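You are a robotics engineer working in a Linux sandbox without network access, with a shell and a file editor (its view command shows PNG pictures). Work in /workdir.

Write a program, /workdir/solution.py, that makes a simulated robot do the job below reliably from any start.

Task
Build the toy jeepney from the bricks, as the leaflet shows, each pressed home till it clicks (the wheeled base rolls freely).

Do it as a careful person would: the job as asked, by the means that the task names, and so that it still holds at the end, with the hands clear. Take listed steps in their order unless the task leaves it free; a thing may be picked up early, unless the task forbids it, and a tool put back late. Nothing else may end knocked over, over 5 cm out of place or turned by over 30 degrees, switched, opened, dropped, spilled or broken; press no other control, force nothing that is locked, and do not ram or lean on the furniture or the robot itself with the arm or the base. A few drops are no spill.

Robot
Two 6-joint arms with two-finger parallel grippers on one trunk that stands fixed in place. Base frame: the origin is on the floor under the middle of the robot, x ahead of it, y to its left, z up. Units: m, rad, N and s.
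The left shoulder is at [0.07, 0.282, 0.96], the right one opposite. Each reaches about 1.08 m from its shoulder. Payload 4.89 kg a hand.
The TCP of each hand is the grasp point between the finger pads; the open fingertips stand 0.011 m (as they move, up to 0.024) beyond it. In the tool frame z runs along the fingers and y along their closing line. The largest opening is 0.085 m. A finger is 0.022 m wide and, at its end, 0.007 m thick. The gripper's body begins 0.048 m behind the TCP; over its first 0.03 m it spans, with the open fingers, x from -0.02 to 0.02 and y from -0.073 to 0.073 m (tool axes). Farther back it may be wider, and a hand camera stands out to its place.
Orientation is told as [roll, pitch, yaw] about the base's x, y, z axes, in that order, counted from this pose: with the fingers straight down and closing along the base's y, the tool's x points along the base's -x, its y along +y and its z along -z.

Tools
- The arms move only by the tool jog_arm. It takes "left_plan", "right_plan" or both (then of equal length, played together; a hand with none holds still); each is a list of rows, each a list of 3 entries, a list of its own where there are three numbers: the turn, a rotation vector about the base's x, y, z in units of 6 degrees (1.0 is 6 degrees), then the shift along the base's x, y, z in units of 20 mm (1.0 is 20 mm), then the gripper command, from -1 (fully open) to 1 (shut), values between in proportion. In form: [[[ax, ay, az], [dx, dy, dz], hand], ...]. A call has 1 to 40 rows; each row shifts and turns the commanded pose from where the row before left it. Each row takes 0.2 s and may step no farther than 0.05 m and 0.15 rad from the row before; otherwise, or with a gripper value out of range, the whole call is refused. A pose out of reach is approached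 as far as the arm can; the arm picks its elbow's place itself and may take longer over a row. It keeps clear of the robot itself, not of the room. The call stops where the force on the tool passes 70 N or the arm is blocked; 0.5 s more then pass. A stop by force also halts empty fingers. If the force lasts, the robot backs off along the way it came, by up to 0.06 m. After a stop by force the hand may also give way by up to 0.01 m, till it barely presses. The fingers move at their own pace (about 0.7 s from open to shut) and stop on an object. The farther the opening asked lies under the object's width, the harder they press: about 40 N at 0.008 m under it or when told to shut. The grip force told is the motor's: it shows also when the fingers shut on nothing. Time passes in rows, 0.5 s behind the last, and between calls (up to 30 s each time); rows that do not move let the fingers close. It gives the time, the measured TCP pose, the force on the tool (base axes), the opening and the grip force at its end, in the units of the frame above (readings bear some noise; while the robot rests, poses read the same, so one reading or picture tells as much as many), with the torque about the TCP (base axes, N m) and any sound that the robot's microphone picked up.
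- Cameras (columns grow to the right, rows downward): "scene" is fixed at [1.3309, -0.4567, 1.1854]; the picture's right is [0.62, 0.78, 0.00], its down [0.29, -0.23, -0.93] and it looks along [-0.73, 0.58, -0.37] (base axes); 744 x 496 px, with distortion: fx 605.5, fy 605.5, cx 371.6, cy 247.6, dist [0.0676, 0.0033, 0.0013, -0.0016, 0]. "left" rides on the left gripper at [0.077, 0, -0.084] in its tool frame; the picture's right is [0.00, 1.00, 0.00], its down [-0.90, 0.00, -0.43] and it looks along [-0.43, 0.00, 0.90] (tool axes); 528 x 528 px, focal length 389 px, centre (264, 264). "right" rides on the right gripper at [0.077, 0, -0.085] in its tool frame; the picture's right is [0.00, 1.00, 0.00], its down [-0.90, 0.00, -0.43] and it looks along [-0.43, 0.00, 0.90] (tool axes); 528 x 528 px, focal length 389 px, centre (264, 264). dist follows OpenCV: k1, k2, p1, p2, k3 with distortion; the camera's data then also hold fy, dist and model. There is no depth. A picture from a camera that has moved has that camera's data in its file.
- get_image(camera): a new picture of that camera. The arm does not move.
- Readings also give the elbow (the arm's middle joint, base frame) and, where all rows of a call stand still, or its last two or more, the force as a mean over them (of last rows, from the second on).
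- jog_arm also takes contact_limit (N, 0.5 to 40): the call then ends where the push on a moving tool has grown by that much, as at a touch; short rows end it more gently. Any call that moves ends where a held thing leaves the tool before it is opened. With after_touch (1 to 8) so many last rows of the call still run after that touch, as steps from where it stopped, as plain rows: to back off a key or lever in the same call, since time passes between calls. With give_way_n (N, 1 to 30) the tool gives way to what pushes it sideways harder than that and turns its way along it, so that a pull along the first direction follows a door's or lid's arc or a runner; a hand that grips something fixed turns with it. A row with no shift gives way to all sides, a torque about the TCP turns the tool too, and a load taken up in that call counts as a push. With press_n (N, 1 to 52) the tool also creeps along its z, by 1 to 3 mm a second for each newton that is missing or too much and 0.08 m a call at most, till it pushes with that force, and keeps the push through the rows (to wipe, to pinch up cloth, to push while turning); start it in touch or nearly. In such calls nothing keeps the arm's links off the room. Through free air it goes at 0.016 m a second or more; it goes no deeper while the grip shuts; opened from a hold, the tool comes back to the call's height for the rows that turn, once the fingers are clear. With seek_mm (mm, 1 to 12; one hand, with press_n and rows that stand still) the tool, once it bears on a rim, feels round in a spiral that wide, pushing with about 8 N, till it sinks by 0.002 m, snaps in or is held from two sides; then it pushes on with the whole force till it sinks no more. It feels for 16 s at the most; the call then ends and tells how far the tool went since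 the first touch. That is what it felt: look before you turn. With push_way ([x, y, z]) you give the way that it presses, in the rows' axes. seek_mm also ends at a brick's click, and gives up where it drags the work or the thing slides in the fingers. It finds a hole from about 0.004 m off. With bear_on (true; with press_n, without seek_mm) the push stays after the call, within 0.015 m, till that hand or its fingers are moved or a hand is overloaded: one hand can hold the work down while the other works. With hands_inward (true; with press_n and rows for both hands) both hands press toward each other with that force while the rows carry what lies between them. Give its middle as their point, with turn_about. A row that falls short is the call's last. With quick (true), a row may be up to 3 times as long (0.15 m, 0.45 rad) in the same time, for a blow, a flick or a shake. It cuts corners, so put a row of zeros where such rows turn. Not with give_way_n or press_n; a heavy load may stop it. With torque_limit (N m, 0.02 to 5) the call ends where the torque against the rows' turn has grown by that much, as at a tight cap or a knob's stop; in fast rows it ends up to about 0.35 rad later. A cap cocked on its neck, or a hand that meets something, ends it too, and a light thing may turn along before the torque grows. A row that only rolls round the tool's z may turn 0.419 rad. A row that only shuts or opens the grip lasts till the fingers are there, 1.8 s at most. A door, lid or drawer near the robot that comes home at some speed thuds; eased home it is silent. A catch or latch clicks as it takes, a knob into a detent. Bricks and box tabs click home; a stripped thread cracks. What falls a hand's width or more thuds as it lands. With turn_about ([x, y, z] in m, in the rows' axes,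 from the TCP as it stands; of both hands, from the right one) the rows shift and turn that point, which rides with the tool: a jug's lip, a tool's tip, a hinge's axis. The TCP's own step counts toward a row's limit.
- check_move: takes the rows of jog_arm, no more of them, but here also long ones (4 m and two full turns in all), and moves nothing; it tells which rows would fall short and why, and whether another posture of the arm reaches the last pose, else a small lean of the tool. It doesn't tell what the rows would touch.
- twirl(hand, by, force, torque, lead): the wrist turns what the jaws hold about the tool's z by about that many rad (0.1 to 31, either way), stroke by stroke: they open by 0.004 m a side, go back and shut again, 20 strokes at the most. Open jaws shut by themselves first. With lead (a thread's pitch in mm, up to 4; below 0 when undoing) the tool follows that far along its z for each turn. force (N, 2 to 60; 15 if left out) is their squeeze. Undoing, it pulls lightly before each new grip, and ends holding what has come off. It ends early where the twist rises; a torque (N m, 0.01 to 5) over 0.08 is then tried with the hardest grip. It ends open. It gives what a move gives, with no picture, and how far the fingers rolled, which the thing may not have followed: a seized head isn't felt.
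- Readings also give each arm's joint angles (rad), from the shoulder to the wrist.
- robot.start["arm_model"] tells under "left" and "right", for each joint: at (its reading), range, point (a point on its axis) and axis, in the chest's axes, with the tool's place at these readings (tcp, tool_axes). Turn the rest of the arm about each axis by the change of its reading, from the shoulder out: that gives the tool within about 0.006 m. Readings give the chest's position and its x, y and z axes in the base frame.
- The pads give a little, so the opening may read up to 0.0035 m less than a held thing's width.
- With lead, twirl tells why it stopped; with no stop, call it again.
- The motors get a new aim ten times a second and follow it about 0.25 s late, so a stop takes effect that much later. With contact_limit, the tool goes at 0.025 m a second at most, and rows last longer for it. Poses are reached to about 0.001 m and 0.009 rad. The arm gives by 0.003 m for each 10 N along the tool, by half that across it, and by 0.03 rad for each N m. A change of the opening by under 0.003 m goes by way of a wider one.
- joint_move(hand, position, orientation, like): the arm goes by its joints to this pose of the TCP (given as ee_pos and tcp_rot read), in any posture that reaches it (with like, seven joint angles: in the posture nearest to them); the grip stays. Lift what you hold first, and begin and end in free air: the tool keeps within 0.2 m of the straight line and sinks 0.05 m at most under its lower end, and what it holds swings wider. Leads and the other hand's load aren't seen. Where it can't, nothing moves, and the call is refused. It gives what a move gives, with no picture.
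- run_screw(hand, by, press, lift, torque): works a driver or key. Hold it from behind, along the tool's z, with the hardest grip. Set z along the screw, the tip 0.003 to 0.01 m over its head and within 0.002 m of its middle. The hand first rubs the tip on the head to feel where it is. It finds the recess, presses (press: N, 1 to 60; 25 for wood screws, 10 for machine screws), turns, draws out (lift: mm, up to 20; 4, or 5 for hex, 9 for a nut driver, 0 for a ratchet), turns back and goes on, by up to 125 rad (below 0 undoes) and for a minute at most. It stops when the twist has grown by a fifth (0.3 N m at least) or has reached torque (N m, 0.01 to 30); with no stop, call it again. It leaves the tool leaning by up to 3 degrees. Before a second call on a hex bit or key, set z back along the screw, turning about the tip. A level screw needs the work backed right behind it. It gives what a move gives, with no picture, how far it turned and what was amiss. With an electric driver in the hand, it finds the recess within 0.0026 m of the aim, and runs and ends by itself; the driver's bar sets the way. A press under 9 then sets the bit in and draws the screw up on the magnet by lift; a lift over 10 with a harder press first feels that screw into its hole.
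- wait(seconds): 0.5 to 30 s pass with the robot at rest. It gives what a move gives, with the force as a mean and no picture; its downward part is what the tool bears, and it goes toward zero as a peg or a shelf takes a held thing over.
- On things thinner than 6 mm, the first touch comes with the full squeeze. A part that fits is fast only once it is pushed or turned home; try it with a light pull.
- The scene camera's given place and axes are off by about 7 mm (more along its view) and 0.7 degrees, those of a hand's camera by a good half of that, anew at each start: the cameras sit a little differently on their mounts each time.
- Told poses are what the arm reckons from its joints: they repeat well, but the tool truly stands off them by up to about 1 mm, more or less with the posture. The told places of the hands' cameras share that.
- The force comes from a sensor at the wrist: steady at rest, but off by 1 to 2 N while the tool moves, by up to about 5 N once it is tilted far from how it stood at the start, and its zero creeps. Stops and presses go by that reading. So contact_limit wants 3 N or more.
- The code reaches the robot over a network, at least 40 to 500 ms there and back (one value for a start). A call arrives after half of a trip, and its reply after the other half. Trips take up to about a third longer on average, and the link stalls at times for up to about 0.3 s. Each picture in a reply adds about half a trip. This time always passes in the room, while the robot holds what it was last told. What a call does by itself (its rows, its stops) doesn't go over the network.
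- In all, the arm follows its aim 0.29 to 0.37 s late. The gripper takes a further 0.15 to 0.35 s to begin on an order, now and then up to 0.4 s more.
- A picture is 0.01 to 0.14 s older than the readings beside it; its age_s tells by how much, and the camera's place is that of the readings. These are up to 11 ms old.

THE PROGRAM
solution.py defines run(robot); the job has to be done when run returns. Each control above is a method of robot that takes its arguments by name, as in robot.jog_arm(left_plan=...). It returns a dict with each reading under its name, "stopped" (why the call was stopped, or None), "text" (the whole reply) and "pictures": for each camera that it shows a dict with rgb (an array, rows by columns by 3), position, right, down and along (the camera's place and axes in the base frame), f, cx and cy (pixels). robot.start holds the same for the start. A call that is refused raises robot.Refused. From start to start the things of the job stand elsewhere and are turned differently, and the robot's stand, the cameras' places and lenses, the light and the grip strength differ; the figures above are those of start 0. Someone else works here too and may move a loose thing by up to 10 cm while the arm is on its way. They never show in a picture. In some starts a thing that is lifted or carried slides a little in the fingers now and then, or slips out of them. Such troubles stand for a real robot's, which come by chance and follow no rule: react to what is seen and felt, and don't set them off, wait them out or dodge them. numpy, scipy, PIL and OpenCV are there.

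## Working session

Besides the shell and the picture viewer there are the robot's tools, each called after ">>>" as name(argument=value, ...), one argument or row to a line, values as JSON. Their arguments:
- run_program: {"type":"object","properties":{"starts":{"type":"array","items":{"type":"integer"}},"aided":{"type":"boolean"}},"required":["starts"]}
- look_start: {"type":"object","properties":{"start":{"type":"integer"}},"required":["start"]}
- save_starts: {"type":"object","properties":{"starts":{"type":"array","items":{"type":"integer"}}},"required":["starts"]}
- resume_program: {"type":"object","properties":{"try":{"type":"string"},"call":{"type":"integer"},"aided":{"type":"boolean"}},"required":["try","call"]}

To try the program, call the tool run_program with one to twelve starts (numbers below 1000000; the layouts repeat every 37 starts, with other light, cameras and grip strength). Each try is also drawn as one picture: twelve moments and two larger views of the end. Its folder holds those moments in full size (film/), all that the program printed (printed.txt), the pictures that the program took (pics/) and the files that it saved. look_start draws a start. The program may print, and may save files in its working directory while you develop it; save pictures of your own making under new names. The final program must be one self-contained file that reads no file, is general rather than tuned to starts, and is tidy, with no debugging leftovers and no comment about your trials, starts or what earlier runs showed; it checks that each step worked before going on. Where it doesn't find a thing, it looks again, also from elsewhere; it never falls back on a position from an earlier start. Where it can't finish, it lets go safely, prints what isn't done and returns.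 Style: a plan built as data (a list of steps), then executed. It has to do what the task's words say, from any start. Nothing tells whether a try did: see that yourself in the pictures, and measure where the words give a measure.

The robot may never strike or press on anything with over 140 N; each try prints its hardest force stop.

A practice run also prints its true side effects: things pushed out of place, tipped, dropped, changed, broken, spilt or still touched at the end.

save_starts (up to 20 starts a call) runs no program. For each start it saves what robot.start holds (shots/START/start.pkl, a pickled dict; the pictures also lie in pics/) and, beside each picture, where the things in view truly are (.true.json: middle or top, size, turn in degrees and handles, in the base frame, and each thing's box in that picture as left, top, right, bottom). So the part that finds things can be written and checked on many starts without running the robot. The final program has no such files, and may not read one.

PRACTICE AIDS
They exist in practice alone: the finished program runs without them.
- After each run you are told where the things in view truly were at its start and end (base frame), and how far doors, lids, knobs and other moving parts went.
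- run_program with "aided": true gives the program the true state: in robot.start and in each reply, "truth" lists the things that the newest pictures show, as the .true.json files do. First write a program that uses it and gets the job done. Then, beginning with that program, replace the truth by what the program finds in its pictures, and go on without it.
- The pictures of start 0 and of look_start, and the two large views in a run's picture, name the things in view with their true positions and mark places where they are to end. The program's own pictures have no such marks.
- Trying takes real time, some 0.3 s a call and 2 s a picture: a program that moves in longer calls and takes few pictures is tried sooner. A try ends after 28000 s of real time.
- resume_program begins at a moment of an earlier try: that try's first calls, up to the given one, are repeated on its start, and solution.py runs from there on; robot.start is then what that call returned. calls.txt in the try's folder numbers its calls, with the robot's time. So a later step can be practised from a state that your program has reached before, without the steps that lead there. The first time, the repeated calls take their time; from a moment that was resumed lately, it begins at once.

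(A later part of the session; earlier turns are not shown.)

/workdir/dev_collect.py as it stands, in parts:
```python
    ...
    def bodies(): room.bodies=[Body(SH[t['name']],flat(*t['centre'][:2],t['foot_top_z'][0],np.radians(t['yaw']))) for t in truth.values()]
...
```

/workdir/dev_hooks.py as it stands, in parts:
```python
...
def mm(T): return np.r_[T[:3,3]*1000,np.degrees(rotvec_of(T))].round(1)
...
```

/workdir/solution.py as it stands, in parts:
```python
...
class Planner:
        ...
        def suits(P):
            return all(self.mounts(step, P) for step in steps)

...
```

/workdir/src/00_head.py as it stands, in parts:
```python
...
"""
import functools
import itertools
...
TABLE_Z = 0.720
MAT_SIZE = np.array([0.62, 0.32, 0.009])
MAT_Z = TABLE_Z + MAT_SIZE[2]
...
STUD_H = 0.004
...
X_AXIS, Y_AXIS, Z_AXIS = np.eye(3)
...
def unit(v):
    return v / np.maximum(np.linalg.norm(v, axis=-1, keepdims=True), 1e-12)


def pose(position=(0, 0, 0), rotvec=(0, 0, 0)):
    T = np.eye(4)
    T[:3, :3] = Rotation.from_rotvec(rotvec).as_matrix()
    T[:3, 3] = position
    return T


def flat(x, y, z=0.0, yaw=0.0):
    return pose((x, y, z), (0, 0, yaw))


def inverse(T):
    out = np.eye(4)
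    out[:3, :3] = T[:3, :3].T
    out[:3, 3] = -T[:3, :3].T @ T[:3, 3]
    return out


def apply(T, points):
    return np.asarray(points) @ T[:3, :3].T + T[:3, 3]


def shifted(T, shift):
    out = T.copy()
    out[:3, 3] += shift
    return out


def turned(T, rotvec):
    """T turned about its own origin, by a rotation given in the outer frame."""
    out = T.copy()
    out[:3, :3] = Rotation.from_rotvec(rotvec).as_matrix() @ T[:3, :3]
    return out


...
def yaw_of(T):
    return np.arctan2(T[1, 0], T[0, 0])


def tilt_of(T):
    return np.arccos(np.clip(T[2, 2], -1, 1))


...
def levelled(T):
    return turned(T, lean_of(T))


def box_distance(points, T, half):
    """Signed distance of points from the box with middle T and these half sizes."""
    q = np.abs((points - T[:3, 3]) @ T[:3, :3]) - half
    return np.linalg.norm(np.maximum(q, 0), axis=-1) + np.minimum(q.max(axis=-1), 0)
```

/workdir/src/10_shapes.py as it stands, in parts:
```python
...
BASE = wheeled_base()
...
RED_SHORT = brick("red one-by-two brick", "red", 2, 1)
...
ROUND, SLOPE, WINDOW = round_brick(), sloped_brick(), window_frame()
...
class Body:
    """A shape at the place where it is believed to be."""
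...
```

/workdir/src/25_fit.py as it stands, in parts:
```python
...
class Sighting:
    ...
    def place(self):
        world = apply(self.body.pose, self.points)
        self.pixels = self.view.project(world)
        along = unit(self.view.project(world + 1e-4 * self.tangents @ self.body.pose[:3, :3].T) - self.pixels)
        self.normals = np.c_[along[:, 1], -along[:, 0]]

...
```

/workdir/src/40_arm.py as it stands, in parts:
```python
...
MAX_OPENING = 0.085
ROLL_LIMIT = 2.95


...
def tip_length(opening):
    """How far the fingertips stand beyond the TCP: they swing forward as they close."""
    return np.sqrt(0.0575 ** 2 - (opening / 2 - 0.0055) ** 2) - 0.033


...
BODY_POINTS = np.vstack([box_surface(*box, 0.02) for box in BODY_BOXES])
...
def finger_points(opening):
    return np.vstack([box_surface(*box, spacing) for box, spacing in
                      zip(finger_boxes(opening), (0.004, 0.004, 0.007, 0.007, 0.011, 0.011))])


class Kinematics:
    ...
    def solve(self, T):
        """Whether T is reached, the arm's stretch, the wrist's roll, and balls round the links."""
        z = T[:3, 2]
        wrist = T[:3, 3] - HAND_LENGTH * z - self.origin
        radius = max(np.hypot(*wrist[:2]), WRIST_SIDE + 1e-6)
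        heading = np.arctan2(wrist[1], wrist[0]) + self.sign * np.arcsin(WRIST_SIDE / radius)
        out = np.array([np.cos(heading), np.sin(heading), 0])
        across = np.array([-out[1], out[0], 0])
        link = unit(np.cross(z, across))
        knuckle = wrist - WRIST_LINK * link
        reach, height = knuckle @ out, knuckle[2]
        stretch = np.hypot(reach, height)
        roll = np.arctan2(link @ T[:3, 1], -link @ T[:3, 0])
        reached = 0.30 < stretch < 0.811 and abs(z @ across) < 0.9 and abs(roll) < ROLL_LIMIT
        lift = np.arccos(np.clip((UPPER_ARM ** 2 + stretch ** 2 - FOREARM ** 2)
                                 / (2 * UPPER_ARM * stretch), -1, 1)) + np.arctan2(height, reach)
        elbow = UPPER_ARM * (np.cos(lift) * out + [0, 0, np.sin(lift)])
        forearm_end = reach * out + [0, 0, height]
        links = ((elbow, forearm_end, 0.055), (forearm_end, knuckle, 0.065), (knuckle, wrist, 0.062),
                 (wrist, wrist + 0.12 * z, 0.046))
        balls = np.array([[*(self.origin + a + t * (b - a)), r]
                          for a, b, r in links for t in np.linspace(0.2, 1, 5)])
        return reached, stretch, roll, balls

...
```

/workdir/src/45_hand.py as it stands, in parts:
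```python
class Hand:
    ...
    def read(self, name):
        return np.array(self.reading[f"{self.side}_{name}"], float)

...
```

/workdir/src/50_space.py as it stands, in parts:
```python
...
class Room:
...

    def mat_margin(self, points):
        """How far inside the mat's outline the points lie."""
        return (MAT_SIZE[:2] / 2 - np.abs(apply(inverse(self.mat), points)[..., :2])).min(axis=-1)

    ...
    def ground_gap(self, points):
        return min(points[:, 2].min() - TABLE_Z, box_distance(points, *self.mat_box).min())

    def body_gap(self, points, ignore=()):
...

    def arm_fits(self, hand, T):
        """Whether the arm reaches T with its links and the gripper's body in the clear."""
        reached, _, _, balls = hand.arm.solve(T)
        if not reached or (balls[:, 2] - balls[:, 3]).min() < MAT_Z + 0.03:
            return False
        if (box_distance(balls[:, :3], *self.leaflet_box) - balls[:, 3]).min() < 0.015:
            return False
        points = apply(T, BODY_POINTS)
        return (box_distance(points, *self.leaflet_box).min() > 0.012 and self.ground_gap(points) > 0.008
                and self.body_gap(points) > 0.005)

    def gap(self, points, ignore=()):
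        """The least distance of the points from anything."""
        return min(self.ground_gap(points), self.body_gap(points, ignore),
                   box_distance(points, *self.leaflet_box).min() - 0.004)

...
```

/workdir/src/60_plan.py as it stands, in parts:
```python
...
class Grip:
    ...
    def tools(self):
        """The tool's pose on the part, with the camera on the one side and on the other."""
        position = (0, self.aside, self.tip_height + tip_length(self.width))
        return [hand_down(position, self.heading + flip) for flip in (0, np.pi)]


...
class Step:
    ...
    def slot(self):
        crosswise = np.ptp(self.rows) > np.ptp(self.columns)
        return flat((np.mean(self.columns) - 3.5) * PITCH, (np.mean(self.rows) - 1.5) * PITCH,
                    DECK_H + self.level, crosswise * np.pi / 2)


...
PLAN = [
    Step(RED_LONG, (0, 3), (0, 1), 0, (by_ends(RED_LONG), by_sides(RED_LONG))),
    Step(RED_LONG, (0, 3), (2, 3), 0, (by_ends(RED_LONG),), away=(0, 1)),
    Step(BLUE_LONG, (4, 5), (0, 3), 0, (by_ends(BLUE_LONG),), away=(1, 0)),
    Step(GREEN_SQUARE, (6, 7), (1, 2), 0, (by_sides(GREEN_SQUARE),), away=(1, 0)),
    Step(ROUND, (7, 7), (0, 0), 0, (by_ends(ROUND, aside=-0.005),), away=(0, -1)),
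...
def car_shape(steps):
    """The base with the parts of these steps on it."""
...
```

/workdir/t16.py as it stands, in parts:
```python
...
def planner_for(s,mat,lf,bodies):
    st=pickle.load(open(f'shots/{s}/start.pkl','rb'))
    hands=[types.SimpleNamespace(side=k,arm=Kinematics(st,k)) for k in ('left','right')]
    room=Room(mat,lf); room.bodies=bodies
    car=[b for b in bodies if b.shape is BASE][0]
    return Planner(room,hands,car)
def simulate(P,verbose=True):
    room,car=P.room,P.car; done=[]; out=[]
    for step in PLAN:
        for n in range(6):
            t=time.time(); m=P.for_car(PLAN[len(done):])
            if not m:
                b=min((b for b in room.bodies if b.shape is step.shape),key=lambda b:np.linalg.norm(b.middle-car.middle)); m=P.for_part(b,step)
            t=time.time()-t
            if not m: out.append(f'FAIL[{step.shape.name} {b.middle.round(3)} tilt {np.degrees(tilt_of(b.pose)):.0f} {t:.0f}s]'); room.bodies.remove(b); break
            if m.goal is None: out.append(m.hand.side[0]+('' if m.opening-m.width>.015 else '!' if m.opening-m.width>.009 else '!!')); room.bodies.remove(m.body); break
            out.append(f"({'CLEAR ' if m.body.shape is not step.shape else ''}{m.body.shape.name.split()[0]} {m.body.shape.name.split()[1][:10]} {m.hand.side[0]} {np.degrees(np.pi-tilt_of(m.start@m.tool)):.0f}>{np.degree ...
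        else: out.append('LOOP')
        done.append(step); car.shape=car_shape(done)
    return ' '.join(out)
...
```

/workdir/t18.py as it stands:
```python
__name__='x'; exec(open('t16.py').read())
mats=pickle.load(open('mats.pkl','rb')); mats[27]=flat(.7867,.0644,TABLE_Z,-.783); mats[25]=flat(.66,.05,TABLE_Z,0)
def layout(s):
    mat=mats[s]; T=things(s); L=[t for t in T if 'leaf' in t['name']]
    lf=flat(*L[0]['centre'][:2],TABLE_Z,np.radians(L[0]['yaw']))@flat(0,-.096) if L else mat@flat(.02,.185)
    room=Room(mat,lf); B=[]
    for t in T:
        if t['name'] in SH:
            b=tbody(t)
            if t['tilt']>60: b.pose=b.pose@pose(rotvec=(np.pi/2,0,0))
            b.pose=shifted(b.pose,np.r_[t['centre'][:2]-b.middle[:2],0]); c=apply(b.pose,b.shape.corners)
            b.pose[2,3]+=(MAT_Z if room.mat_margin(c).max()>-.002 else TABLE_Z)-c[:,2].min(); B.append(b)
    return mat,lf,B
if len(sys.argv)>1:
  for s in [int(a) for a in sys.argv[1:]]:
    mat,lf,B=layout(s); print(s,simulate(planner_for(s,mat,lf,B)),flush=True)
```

```bash
cd /workdir && cat > src/65_grasp.py <<'EOF'
# ---------------------------------------------------------------- choosing hands and grips

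CARRY_Z = MAT_Z + 0.052
GROUND_GAP = 0.0013
SPARE_OPENINGS = (0.016, 0.010, 0.005)
PITCHES = np.radians([0, 15, -15, 25, -25, 32, -32, 38, -38, 44, -44, 50, -50, 56, -56])
PAD = np.stack(np.meshgrid(np.linspace(-0.011, 0.011, 12), [0], np.linspace(-0.026, 0, 14)), -1).reshape(-1, 3)


@dataclass
class Move:
    """Takes a body from start to goal (None: its place on the car), with the tool at this pose on it."""
    hand: Hand
    body: Body
    start: np.ndarray
    tool: np.ndarray
    width: float
    opening: float
    cost: float
    goal: np.ndarray = None


def way_up(T):
    """The steepest direction in which open fingers can leave what stands between them."""
    return unit(Z_AXIS - T[:3, 1] * T[2, 1])


def tumble_rank(T):
    """0 for a part that stands upright, 1 for one on its side, 2 for one on its studs."""
    return round(tilt_of(T) / (np.pi / 2))


def closing_lines(shape, P):
    """The level directions in which the fingers can close on a shape at P, each with its width there."""
    R, size = P[:3, :3], shape.size
    if shape is ROUND and tumble_rank(P) == 1:
        lines = [(unit(np.cross(R[:, 2], Z_AXIS)), size[0]), (R[:, 2], size[2] + STUD_H)]
    elif shape is ROUND:
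        lines = [(R @ (np.cos(a), np.sin(a), 0), size[0]) for a in np.arange(12) * np.pi / 12]
    else:
        lines = zip(R.T, size + (0, 0, STUD_H))
    return [(axis, width) for axis, width in lines if abs(axis[2]) < 0.6 and width < 0.07]


class Planner:
    """Works out the next move that brings a part toward its place."""

    def __init__(self, room, hands, car):
        self.room, self.hands, self.car = room, hands, car

    def reaches(self, hand, T, stretch=MAX_STRETCH - 0.003, roll=MAX_ROLL - 0.04):
        _, needed_stretch, needed_roll, _ = hand.arm.solve(T)
        return (needed_stretch < stretch and abs(needed_roll) < roll
                and all(self.room.arm_fits(hand, shifted(T, height * way_up(T)), 0.002) for height in (0, 0.05)))

    def opening_for(self, hand, T, width, body):
        """The widest useful opening with which the fingers can come down to T round the body, or None."""
        if self.reaches(hand, T) and self.room.ground_gap(apply(T, finger_points(width))) > 0.6 * GROUND_GAP:
            for spare in SPARE_OPENINGS:
                points = apply(T, finger_points(width + spare))
                if all(self.room.ground_gap(points + height * way_up(T)) > 0.0003
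                       and self.room.body_gap(points + height * way_up(T), [body]) > 0.002
                       for height in (0, 0.012, 0.03)):
                    return width + spare
        return None

    def mounts(self, step, car_pose):
        """The hands and grips with which the step's part can be pressed on, as (hand, tool, width, cost)."""
        found = []
        for hand, (rank, grip) in itertools.product(self.hands, enumerate(step.grips)):
            for tool in grip.tools():
                T = car_pose @ step.slot @ tool
                if self.reaches(hand, T, 0.785, 2.8):
                    found.append((hand, tool, grip.width, rank + hand.arm.solve(T)[1]))
        return found

    def direct(self, body, P, mounts):
        """The best move that takes the body from P straight to the car, or None."""
        moves = []
        for turn, (hand, tool, width, cost) in itertools.product(range(body.shape.turns), mounts):
            start = P @ flat(0, 0, 0, 2 * np.pi * turn / body.shape.turns)
            opening = tumble_rank(start) == 0 and self.opening_for(hand, start @ tool, width, body)
            if opening:
                moves.append(Move(hand, body, start, tool, width, opening,
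                                  cost + self.strain(hand, start @ tool, opening - width)))
        return min(moves, key=lambda move: move.cost, default=None)

    def strain(self, hand, T, spare):
        _, stretch, roll, _ = hand.arm.solve(T)
        return 0.05 * abs(roll) + max(abs(roll) - 2.7, 0) + 12 * max(stretch - 0.76, 0) - 70 * spare

    def grip_at(self, shape, P, axis, width, pitch, quarters):
        """The tool's pose for closing along axis, and how much of its pads then touches the shape.

        The fingers keep clear of the ground, also after the shape is turned about axis by these quarters.
        """
        up = unit(Z_AXIS - axis * axis[2])
        along = np.cross(axis, up)
        T = np.eye(4)
        T[:3, :3] = np.c_[-along, axis, -up] @ pose(rotvec=(0, pitch, 0))[:3, :3]
        corners, middle = apply(P, shape.corners), apply(P, shape.middle)
        T[:3, 3] = middle + max(corners[:, 2].max() - 0.03 - middle[2], 0) * up - T[:3, 2] * (tip_length(width) - 0.008)
        for _ in range(3):
            fingers = apply(T, finger_points(width))
            T = shifted(T, max(GROUND_GAP - self.room.ground_gap(fingers), 0) * up)
            pad = apply(T, PAD + tip_length(width) * Z_AXIS)
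            touching = box_distance(pad, P @ pose(shape.middle), shape.size / 2) < 0
            if touching.sum() < 5:
                return None, 0
            shift = along @ (middle - pad[touching].mean(axis=0))
            if quarters:
                later_up = -quarters * along
                shift = -quarters * max(-quarters * shift, (corners @ later_up).min() + GROUND_GAP - (fingers @ later_up).min())
            T = shifted(T, shift * along)
        return T, touching.sum()

    def loose_grips(self, body, P, rank):
        """The ways to take the body up at P and turn it to this tumble rank; each goal tells how it then lies."""
        for (axis, width), sign, quarters in itertools.product(closing_lines(body.shape, P), (1, -1), (0, 1, -1)):
            lie = levelled(turned(P, quarters * np.pi / 2 * sign * axis))
            if tumble_rank(lie) != rank or (quarters and rank == tumble_rank(P)):
                continue
            for pitch in PITCHES[np.abs(PITCHES + quarters * np.pi / 2) < 1.03]:
                T, contact = self.grip_at(body.shape, P, sign * axis, width, pitch, quarters)
                for hand in self.hands if contact else ():
                    opening = self.opening_for(hand, T, width, body)
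                    if opening:
                        cost = pitch ** 2 + (pitch + quarters * np.pi / 2) ** 2 + 10 / contact
                        yield Move(hand, body, P, inverse(P) @ T, width, opening,
                                   cost + self.strain(hand, T, opening - width), lie)

    def free_spots(self, body, shun):
        """Places on the mat with room for the body, the handiest first."""
        radius = np.linalg.norm(body.shape.size[:2]) / 2
        grid = apply(self.room.mat, np.stack(np.meshgrid(np.arange(-0.28, 0.29, 0.02), np.arange(-0.14, 0.15, 0.02),
                                                         [MAT_SIZE[2] + 0.005]), -1).reshape(-1, 3))
        gaps = np.min([box_distance(grid, *box) for box in [self.room.leaflet_box] + [
            box for other in self.room.bodies if other is not body for box in other.boxes]], axis=0) - radius
        reach = np.min([np.linalg.norm(grid - hand.arm.origin, axis=1) for hand in self.hands], axis=0)
        cost = (np.linalg.norm(grid - body.middle, axis=1) + 3 * np.maximum(reach - 0.8, 0)
                - 8 * np.minimum(gaps, 0.03) - 4 * np.minimum(self.room.mat_margin(grid) - radius, 0.04))
        usable = (gaps > -0.3 * radius) & (self.room.mat_margin(grid) > 0.6 * radius + 0.015)
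        for point in shun:
            usable &= np.linalg.norm(grid - point, axis=1) > radius + 0.07
        chosen = []
        for spot in grid[usable][np.argsort(cost[usable])]:
            if all(np.linalg.norm(spot - other) > 0.035 for other in chosen):
                chosen.append(spot)
        return np.reshape(chosen, (-1, 3))

    def set_downs(self, move, spot):
        """The poses in which the move can leave its body standing free at the spot, the least turned first."""
        body = move.body
        for yaw in sorted(np.arange(-8, 8) * np.pi / 8, key=abs):
            P = turned(move.goal, yaw * Z_AXIS)
            P = shifted(P, np.r_[(spot - apply(P, body.shape.middle))[:2], MAT_Z - apply(P, body.shape.corners)[:, 2].min()])
            if self.reaches(move.hand, P @ move.tool, 0.80, 2.9):
                points = apply(P, body.shape.points[::5])
                if (self.room.mat_margin(points).min() > 0.012 and self.room.body_gap(points, [body]) > 0.012
                        and self.opening_for(move.hand, P @ move.tool, move.width + 0.004, body)):
                    yield P

    def relay(self, body, rank, suits, shun=()):
        """The best move that sets the body down on the mat, with this tumble rank, at a pose that suits; or None."""
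        moves = sorted(self.loose_grips(body, body.pose, rank), key=lambda move: move.cost)[:8]
        tries = 0
        for spots in np.split(self.free_spots(body, shun), [2, 6, 15]):
            for move, spot in itertools.product(moves, spots):
                for goal in self.set_downs(move, spot):
                    if suits(goal):
                        move.goal = goal
                        return move
                    tries += 1
                    if tries > 400:
                        return None
        return None

    def clearing(self, body, point):
        """A move that takes a loose neighbour of the body away from the point, or None."""
        def distance(other):
            return min(box_distance(point, *box) for box in other.boxes)

        near = [other for other in self.room.bodies if other not in (body, self.car) and distance(other) < 0.09]
        moves = (self.relay(other, tumble_rank(other.pose), lambda P: True, [point, self.car.middle])
                 for other in sorted(near, key=distance))
        return next((move for move in moves if move), None)

    def site_suits(self, P, steps):
        """Whether a car at P stands level, and the hands can press on the parts of all these steps."""
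        margins = self.room.mat_margin(apply(P, BASE.corners))
        return ((margins.min() > 0.006 or margins.max() < -0.006) and tilt_of(P) < 0.03
                and all(self.mounts(step, P) for step in steps))

    def for_car(self, steps):
        """A move toward having the car where these steps can be built on it, or None."""
        return (self.relay(self.car, 0, lambda P: self.site_suits(P, steps))
                or self.clearing(self.car, self.car.middle))

    def for_part(self, body, step):
        """A move toward having the body in the step's place, or None."""
        mounts = [(hand, tool, width, cost) for hand, tool, width, cost in self.mounts(step, self.car.pose)
                  if self.room.body_gap(apply(self.car.pose @ step.slot @ tool, finger_points(width + 0.008)),
                                        [self.car, body]) > 0.003]
        if not mounts:
            return self.clearing(body, apply(self.car.pose, step.slot[:3, 3]))

        def goes_on(P):
            """Whether the body can go on from P: to the car, or at least to standing more upright."""
            rank = tumble_rank(P)
            return next(self.loose_grips(body, P, rank - 1), None) if rank else self.direct(body, P, mounts)

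        rank = tumble_rank(body.pose)
        return (self.direct(body, body.pose, mounts) or rank and self.relay(body, rank - 1, goes_on)
                or self.relay(body, rank, goes_on) or self.clearing(body, body.middle))


EOF
python3 - <<'EOF'
s=open('src/40_arm.py').read()
s=s.replace("ROLL_LIMIT = 2.95\n","MAX_STRETCH, MAX_ROLL = 0.811, 3.03\n").replace("0.30 < stretch < 0.811 and abs(z @ across) < 0.9 and abs(roll) < ROLL_LIMIT","0.30 < stretch < MAX_STRETCH and abs(z @ across) < 0.9 and abs(roll) < MAX_ROLL")
open('src/40_arm.py','w').write(s)
s=open('src/50_space.py').read()
i=s.index('    def arm_fits('); j=s.index('    def gap(')
s=s[:i]+'''    def arm_fits(self, hand, T, margin=0.0):
        """Whether the arm reaches T with its links and the gripper's body in the clear."""
        reached, _, _, balls = hand.arm.solve(T)
        centres, radii = balls[:, :3], balls[:, 3] + margin
        if not reached or (centres[:, 2] - radii).min() < MAT_Z + 0.008:
            return False
        low = (centres[:, 2] - radii).min()
        boxes = [box for body in self.bodies if 2 * body.middle[2] - TABLE_Z + 0.02 > low for box in body.boxes]
        if any((box_distance(centres, *box) - radii).min() < 0.008 for box in [self.leaflet_box, *boxes]):
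            return False
        points = apply(T, BODY_POINTS)
        return min(box_distance(points, *self.leaflet_box).min() - 0.006, self.ground_gap(points),
                   self.body_gap(points)) > 0.005 + margin

'''+s[j:]
open('src/50_space.py','w').write(s)
s=open('t16.py').read()
s=s.replace("t=time.time(); m=P.for_car(PLAN[len(done):])\n            if not m:","t=time.time(); m=None; b=car\n            if not P.site_suits(car.pose,PLAN[len(done):]): m=P.for_car(PLAN[len(done):])\n            else:")
s=s.replace("room.bodies.remove(b); break","b is car or room.bodies.remove(b); break")
open('t16.py','w').write(s)
EOF
export OMP_NUM_THREADS=1 OPENBLAS_NUM_THREADS=1; (timeout 560 python3 t18.py $(seq 0 2 36) > o1.txt 2>&1 &  timeout 560 python3 t18.py $(seq 1 2 36) > o2.txt 2>&1; wait); cat o1.txt o2.txt | sort -n | sed 's/ [lr]\b!*//g; s/two-by-/2x/g; s/one-by-/1x/g; s/ 0s)/)/g; s/yellow //g; s/white //g' | grep 'FAIL\|LOOP\|CLEAR\|[0-9][0-9]s\|Err\|^6\|^2[07]' | cut -c1-330
```

```text
3 (red 2xfou 25>25) FAIL[red 2xfour brick [ 1.038 -0.071  0.73 ] tilt 0 0s]
4 FAIL[red 2xfour brick [ 1.014 -0.006  0.739] tilt 0 4s] (2xsix 32>32)
5 (CLEAR wheeled base 0>0) (red 2xfou 15>15) (round 44>44) (window 25>25)
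6 FAIL[red 2xfour brick [1.047 0.063 0.73 ] tilt 0 0s] (window 15>15) (red 1xtwo 44>46)
7 (CLEAR round 15>15 1s) FAIL[red 2xfour brick [0.989 0.013 0.73 ] tilt 0 0s] (round 15>15 1s) FAIL[2xsix plate [ 0.617 -0.011  0.732] tilt 0 0s]
11 FAIL[red 2xfour brick [0.973 0.011 0.739] tilt 0 8s]
12 (CLEAR wheeled base 0>0)
16 (CLEAR wheeled base 0>0 1s) (blue 2xfou 32>32)
17 (CLEAR wheeled base 0>0) (red 2xfou 32>32) (red 2xfou 15>15) (blue 2xfou 0>0) (round 15>15 1s) (round 44>44) (window 25>25) (2xsix 15>15)
18 (CLEAR wheeled base 0>0) (round 15>15 1s) (window 32>32)
20 (round 44>46)
22 FAIL[red 2xfour brick [ 1.042 -0.038  0.73 ] tilt 0 0s] (round 25>25 1s)
27 (red 2xfou 15>15 2s) (CLEAR round 15>15 3s) (red 2xfou 15>15 1s) (round 38>52) (round 0>0 1s) (window 15>15) (CLEAR orange 2xtwo 0>0 14s) (window 44>46)
28 (CLEAR wheeled base 0>0 1s) (red 2xfou 32>32)
29 (red 2xfou 15>15) (blue 2xfou 25>25) FAIL[red 1xtwo brick [0.461 0.193 0.739] tilt 0 0s]
30 (CLEAR wheeled base 15>15) (round 15>15 1s)
34 (red 2xfou 25>25) (blue 2xfou 15>15) (round 25>25 1s) (round 15>15 1s) (window 0>0) FAIL[2xsix plate [0.471 0.149 0.723] tilt 0 0s]
```

```bash
cd /workdir && cat > t19.py <<'EOF'
A=list(__import__('sys').argv); __import__('sys').argv=A[:1]; exec(open('t18.py').read())
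def why(s,xy,n=4,P=None):
    if P is None: P=planner_for(s,*layout(s))
    room=P.room; b=min(room.bodies,key=lambda b:np.linalg.norm(b.middle[:2]-xy))
    G=list(P.loose_grips(b,b.pose,0))
    print(s,b.shape.name,b.middle,'yaw %.0f'%np.degrees(yaw_of(b.pose)),'margin %.3f'%room.mat_margin(b.middle),'grips',len(G),'spots',len(P.free_spots(b,())),'near',sorted(round(float(np.linalg.norm(o.middle-b.middle)),3) for o in room.bodies if o is not b)[:2])
    rows=[]
    for (axis,width),sign,pitch in itertools.product(closing_lines(b.shape,b.pose),(1,-1),PITCHES):
        T,c=P.grip_at(b.shape,b.pose,sign*axis,width,pitch,0)
        if not c: continue
        for h in P.hands:
            r,st,roll,balls=h.arm.solve(T); pts=apply(T,BODY_POINTS)
            if room.ground_gap(pts)>.005 and (balls[:,2]-balls[:,3]).min()>MAT_Z: rows.append((st,f'  {h.side[0]} w{width*1000:.0f} s{sign} p{np.degrees(pitch):.0f} st {st:.3f} roll {roll:.2f} ballz {(balls[:,2]-balls[:,3]).min()-MAT_Z:.3f} leaf {(box_distance(balls[:, :3], *room.leaflet_box) - balls[:, 3]).min():.3f} body {room.body_gap(pts):.3f} fg {room.body_gap(apply(T,finger_points(width+.005)),[b]):.4f} {room.ground_gap(apply(T,finger_points(width+.005))):.4f} {P.reaches(h,T)}'))
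    for r in sorted(rows)[:n]: print(r[1])
    for m in G[:2]: print('   setdowns',[len(list(P.set_downs(m,sp))) for sp in P.free_spots(b,())[:20]])
if len(A)==1:
    why(3,(1.038,-.071)); why(4,(1.014,-.006),2); why(6,(1.047,.063)); why(7,(.989,.013),2); why(22,(1.042,-.038)); why(7,(.617,-.011),2); why(29,(.461,.193),2); why(34,(.471,.149),2)
EOF
python3 t19.py
```

```text
3 red two-by-four brick [ 1.038 -0.071  0.73 ] yaw -12 margin -0.071 grips 0 spots 55 near [0.078, 0.219]
  r w32 s-1 p50 st 0.810 roll -2.79 ballz 0.034 leaf 0.234 body 0.007 fg 0.0134 0.0016 False
  r w32 s-1 p56 st 0.811 roll -2.83 ballz 0.006 leaf 0.215 body 0.001 fg 0.0108 0.0016 False
  r w32 s-1 p44 st 0.813 roll -2.76 ballz 0.059 leaf 0.252 body 0.013 fg 0.0174 0.0017 False
  r w32 s-1 p38 st 0.820 roll -2.74 ballz 0.068 leaf 0.269 body 0.019 fg 0.0210 0.0017 False
4 red two-by-four brick [ 1.014 -0.006  0.739] yaw 145 margin -0.036 grips 4 spots 42 near [0.148, 0.237]
  l w32 s1 p56 st 0.786 roll -2.91 ballz 0.008 leaf 0.006 body 0.002 fg 0.0300 0.0053 False
  l w32 s1 p50 st 0.788 roll -2.88 ballz 0.036 leaf 0.026 body 0.011 fg 0.0300 0.0054 False
   setdowns [0, 0, 0, 0, 0, 0, 0, 0, 0, 0, 0, 0, 0, 0, 0, 0, 0, 0, 0, 0]
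   setdowns [0, 0, 0, 0, 0, 0, 0, 0, 0, 0, 0, 0, 0, 0, 0, 0, 0, 0, 0, 0]
6 red two-by-four brick [1.047 0.063 0.73 ] yaw -119 margin -0.072 grips 0 spots 46 near [0.125, 0.271]
  l w64 s1 p56 st 0.795 roll -2.94 ballz 0.001 leaf 0.007 body -0.008 fg 0.0300 0.0021 False
  l w64 s1 p50 st 0.797 roll -2.91 ballz 0.028 leaf 0.026 body -0.007 fg 0.0300 0.0022 False
  l w64 s1 p44 st 0.803 roll -2.89 ballz 0.055 leaf 0.046 body -0.006 fg 0.0300 0.0023 False
  l w64 s1 p38 st 0.812 roll -2.87 ballz 0.064 leaf 0.055 body -0.000 fg 0.0300 0.0024 False
7 red two-by-four brick [0.989 0.013 0.73 ] yaw -64 margin -0.055 grips 0 spots 43 near [0.092, 0.112]
  r w64 s1 p50 st 0.771 roll 3.02 ballz 0.027 leaf 0.228 body -0.005 fg 0.0092 0.0022 False
  r w64 s1 p44 st 0.777 roll 3.01 ballz 0.053 leaf 0.231 body -0.004 fg 0.0141 0.0023 False
22 red two-by-four brick [ 1.042 -0.038  0.73 ] yaw 90 margin -0.020 grips 0 spots 43 near [0.098, 0.177]
  r w64 s-1 p56 st 0.814 roll -2.97 ballz 0.000 leaf 0.228 body -0.000 fg 0.0300 0.0021 False
  r w64 s-1 p50 st 0.814 roll -2.95 ballz 0.028 leaf 0.244 body 0.001 fg 0.0300 0.0022 False
  r w64 s-1 p44 st 0.819 roll -2.93 ballz 0.054 leaf 0.259 body 0.009 fg 0.0300 0.0023 False
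  r w64 s-1 p38 st 0.827 roll -2.91 ballz 0.064 leaf 0.265 body 0.019 fg 0.0300 0.0024 False
7 yellow two-by-six plate [ 0.617 -0.011  0.732] yaw 4 margin 0.077 grips 0 spots 28 near [0.08, 0.086]
  r w32 s-1 p50 st 0.466 roll -2.80 ballz 0.043 leaf 0.236 body 0.010 fg 0.0011 0.0016 False
  r w32 s1 p-44 st 0.467 roll 0.37 ballz 0.068 leaf 0.240 body 0.000 fg 0.0017 0.0017 False
29 red one-by-two brick [0.461 0.193 0.739] yaw -30 margin 0.016 grips 39 spots 58 near [0.121, 0.174]
  l w16 s-1 p44 st 0.198 roll -2.76 ballz 0.068 leaf 0.043 body 0.030 fg 0.0282 0.0014 False
  l w16 s1 p-44 st 0.198 roll 0.38 ballz 0.068 leaf 0.043 body 0.030 fg 0.0282 0.0014 False
   setdowns [9, 15, 10, 15, 12, 15, 15, 15, 2, 15, 15, 4, 14, 15, 12, 13, 9, 15, 15, 8]
   setdowns [15, 15, 14, 15, 15, 15, 15, 15, 3, 15, 15, 4, 15, 14, 12, 15, 6, 15, 15, 8]
34 yellow two-by-six plate [0.471 0.149 0.723] yaw -61 margin -0.013 grips 0 spots 33 near [0.127, 0.159]
```

```bash
cd /workdir && python3 - <<'EOF'
s=open('src/65_grasp.py').read()
i=s.index('    def grip_at('); j=s.index('    def free_spots(')
s=s[:i]+'''    def grip_at(self, shape, P, lie, axis, width, pitch, skimp):
        """The tool's pose for closing along axis on a shape at P, and how much of the pads then touches it.

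        The fingers keep clear of the ground, also once the shape is turned as in lie.  With skimp
        they take it by the near end.
        """
        up, later_up = unit(Z_AXIS - axis * axis[2]), P[:3, :3] @ lie[2, :3]
        along = np.cross(axis, up)
        T = np.eye(4)
        T[:3, :3] = np.c_[-along, axis, -up] @ pose(rotvec=(0, pitch, 0))[:3, :3]
        corners, middle = apply(P, shape.corners), apply(P, shape.middle)
        middle = middle - skimp * np.sign(along @ T[:3, 2]) * min(0.3 * np.ptp(corners @ along), 0.02) * along
        T[:3, 3] = middle + max(corners[:, 2].max() - 0.03 - middle[2], 0) * up - T[:3, 2] * (tip_length(width) - 0.008)
        for centring in (1, 1, 0):
            T = shifted(T, max(GROUND_GAP - self.room.ground_gap(apply(T, finger_points(width))), 0) * up)
            sunk = (corners @ later_up).min() - (apply(T, finger_points(width)) @ later_up).min()
            T = shifted(T, max(GROUND_GAP + sunk, 0) * later_up)
            pad = apply(T, PAD + tip_length(width) * Z_AXIS)
            touching = box_distance(pad, P @ pose(shape.middle), shape.size / 2) < 0
            if touching.sum() < 6:
                return None, 0
            T = shifted(T, centring * along * (along @ (middle - pad[touching].mean(axis=0))))
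        return T, touching.sum()

    def loose_grips(self, body, P, rank):
        """The ways to take the body up at P and turn it to this tumble rank; each goal tells how it then lies."""
        for (axis, width), sign, quarters in itertools.product(closing_lines(body.shape, P), (1, -1), (0, 1, -1)):
            lie = levelled(turned(P, quarters * np.pi / 2 * sign * axis))
            if tumble_rank(lie) != rank or (quarters and rank == tumble_rank(P)):
                continue
            for pitch, skimp in itertools.product(PITCHES[np.abs(PITCHES + quarters * np.pi / 2) < 1.03], (0, 1)):
                if skimp and (abs(pitch) < 0.6 or quarters or body.shape is ROUND):
                    continue
                T, contact = self.grip_at(body.shape, P, lie, sign * axis, width, pitch, skimp)
                for hand in self.hands if contact else ():
                    opening = self.opening_for(hand, T, width, body)
                    if opening:
                        cost = pitch ** 2 + (pitch + quarters * np.pi / 2) ** 2 + 10 / contact + 0.2 * skimp
                        yield Move(hand, body, P, inverse(P) @ T, width, opening,
                                   cost + self.strain(hand, T, opening - width), lie)

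'''+s[j:]
i=s.index('    def clearing('); j=s.index('    def site_suits(')
s=s[:i]+'''    def clearing(self, body, near, possible):
        """A move that takes away a loose body near the point, so that something becomes possible; or None."""
        others = sorted((other for other in self.room.bodies if other not in (body, self.car)),
                        key=lambda other: np.linalg.norm(other.middle - near))
        for count, other in enumerate(others[:6]):
            with self.room.supposing(others[:count + 1]):
                if not possible():
                    continue

            def helps(P):
                with self.room.supposing(others[:count + 1], [Body(other.shape, P)]):
                    return possible()

            return self.relay(other, tumble_rank(other.pose), helps, [near, self.car.middle])
        return None

'''+s[j:]
i=s.index('    def for_car(')
s=s[:i]+'''    def for_car(self, steps):
        """A move toward having the car where these steps can be built on it, or None."""
        def move():
            return self.relay(self.car, 0, lambda P: self.site_suits(P, steps))

        return move() or self.clearing(self.car, self.car.middle, move)

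    def for_part(self, body, step):
        """A move toward having the body in the step's place, or None."""
        def free_mounts():
            return [(hand, tool, width, cost) for hand, tool, width, cost in self.mounts(step, self.car.pose)
                    if self.room.body_gap(apply(self.car.pose @ step.slot @ tool, finger_points(width + 0.008)),
                                          [self.car, body]) > 0.003]

        def goes_on(P):
            """Whether the body can go on from P: to the car, or at least to standing more upright."""
            return (next(self.loose_grips(body, P, tumble_rank(P) - 1), None) if tumble_rank(P)
                    else self.direct(body, P, mounts))

        mounts, rank = free_mounts(), tumble_rank(body.pose)
        if not mounts:
            return self.clearing(body, apply(self.car.pose, step.slot[:3, 3]), free_mounts)
        return (self.direct(body, body.pose, mounts) or rank and self.relay(body, rank - 1, goes_on)
                or self.relay(body, rank, goes_on)
                or self.clearing(body, body.middle, lambda: next(self.loose_grips(body, body.pose, rank), None)))


'''
open('src/65_grasp.py','w').write(s)
s=open('src/50_space.py').read()
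s=s.replace('''    def mat_margin(self''','''    @contextlib.contextmanager
    def supposing(self, gone, added=()):
        """Lets the room be without some of its bodies, and with others, for a while."""
        bodies = self.bodies
        self.bodies = [body for body in bodies if body not in gone] + list(added)
        try:
            yield
        finally:
            self.bodies = bodies

    def mat_margin(self''')
open('src/50_space.py','w').write(s)
s=open('src/00_head.py').read()
s=s.replace("import functools","import contextlib\nimport functools")
open('src/00_head.py','w').write(s)
EOF
export OMP_NUM_THREADS=1 OPENBLAS_NUM_THREADS=1; (timeout 560 python3 t18.py 3 4 6 7 11 > o1.txt 2>&1 &  timeout 560 python3 t18.py 22 27 29 > o2.txt 2>&1; wait); cat o1.txt o2.txt | sort -n | sed 's/ [lr]\b!*//g; s/two-by-/2x/g; s/one-by-/1x/g; s/ 0s)/)/g; s/yellow //g; s/white //g'  | cut -c1-330
```

```text
3 (red 2xfou 25>25 1s) (red 2xfou 38>38)
4 (red 2xfou 38>38) (2xsix 32>32)
6 (red 2xfou 38>38) (window 15>15) (red 1xtwo 44>46)
7 (CLEAR window 15>15 1s) (red 2xfou 32>32) (round 15>15 1s) (round 15>15 1s) (2xsix 38>38)
11 (red 2xfou 25>25)
22 (CLEAR round 0>0 2s) (red 2xfou 50>50) (round 25>25 1s)
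27 (red 2xfou 15>15 1s) (CLEAR round 15>15 3s) (red 2xfou 15>15 1s) (round 38>52) (round 0>0 1s) (window 15>15) (window 0>0 1s) (window 44>46)
29 (red 2xfou 15>15) (blue 2xfou 25>25) FAIL[red 1xtwo brick [0.461 0.193 0.739] tilt 0 0s]
```

```bash
cd /workdir && cat > t20.py <<'EOF'
A=list(__import__('sys').argv); __import__('sys').argv=A[:1]; exec(open('t18.py').read())
P=planner_for(29,*layout(29)); car=P.car; print(mm(car.pose),mm(P.room.leaflet))
for k,step in enumerate(PLAN):
    car.shape=car_shape(PLAN[:k]); print(k,[(h.side[0],round(h.arm.solve(car.pose@step.slot@t)[2],2)) for h,t,w,c in P.mounts(step,car.pose)],P.site_suits(car.pose,PLAN[k:]))
b=[b for b in P.room.bodies if b.shape is RED_SHORT][0]; P.room.bodies=[car,b]; print(P.for_part(b,PLAN[-1]) is None)
EOF
python3 t20.py; python3 t18.py 29
```

```text
[567.   134.   728.83   0.     0.   180.  ] [665. 224. 720.   0.   0.   0.]
0 [('l', np.float64(1.33)), ('l', np.float64(-1.81)), ('l', np.float64(-0.24)), ('r', np.float64(2.21)), ('r', np.float64(-0.93)), ('r', np.float64(-2.5)), ('r', np.float64(0.64))] True
1 [('l', np.float64(1.28)), ('l', np.float64(-1.86)), ('r', np.float64(2.18)), ('r', np.float64(-0.96))] True
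2 [('l', np.float64(-0.29)), ('r', np.float64(0.66)), ('r', np.float64(-2.48))] True
3 [('l', np.float64(-0.31)), ('r', np.float64(-2.45)), ('r', np.float64(0.69))] True
4 [('l', np.float64(1.31)), ('l', np.float64(-1.83)), ('r', np.float64(2.3)), ('r', np.float64(-0.84))] True
5 [('l', np.float64(1.21)), ('l', np.float64(-1.93)), ('r', np.float64(2.24)), ('r', np.float64(-0.9))] True
6 [('l', np.float64(-0.31)), ('r', np.float64(-2.45)), ('r', np.float64(0.69))] True
7 [('l', np.float64(1.34)), ('l', np.float64(-1.8)), ('r', np.float64(2.22)), ('r', np.float64(-0.92))] True
8 [('l', np.float64(1.27)), ('l', np.float64(-1.88)), ('r', np.float64(2.17)), ('r', np.float64(-0.97))] True
9 [('l', np.float64(-0.29)), ('r', np.float64(0.67)), ('r', np.float64(-2.47))] True
10 [('l', np.float64(-0.25)), ('r', np.float64(-2.49)), ('r', np.float64(0.65))] True
11 [('l', np.float64(-0.3)), ('r', np.float64(-2.52)), ('r', np.float64(0.62))] True
12 [('l', np.float64(-0.27)), ('l', np.float64(1.3)), ('l', np.float64(-1.84)), ('r', np.float64(-2.52)), ('r', np.float64(0.62)), ('r', np.float64(2.2)), ('r', np.float64(-0.95))] True
13 [('l', np.float64(-0.29)), ('r', np.float64(0.67)), ('r', np.float64(-2.47))] True
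True
29 l (red two-by-fou l 15>15 0s) l (blue two-by-fou r 25>25 0s) l l!! l r l l l r l l l FAIL[red one-by-two brick [0.461 0.193 0.739] tilt 0 0s]
```

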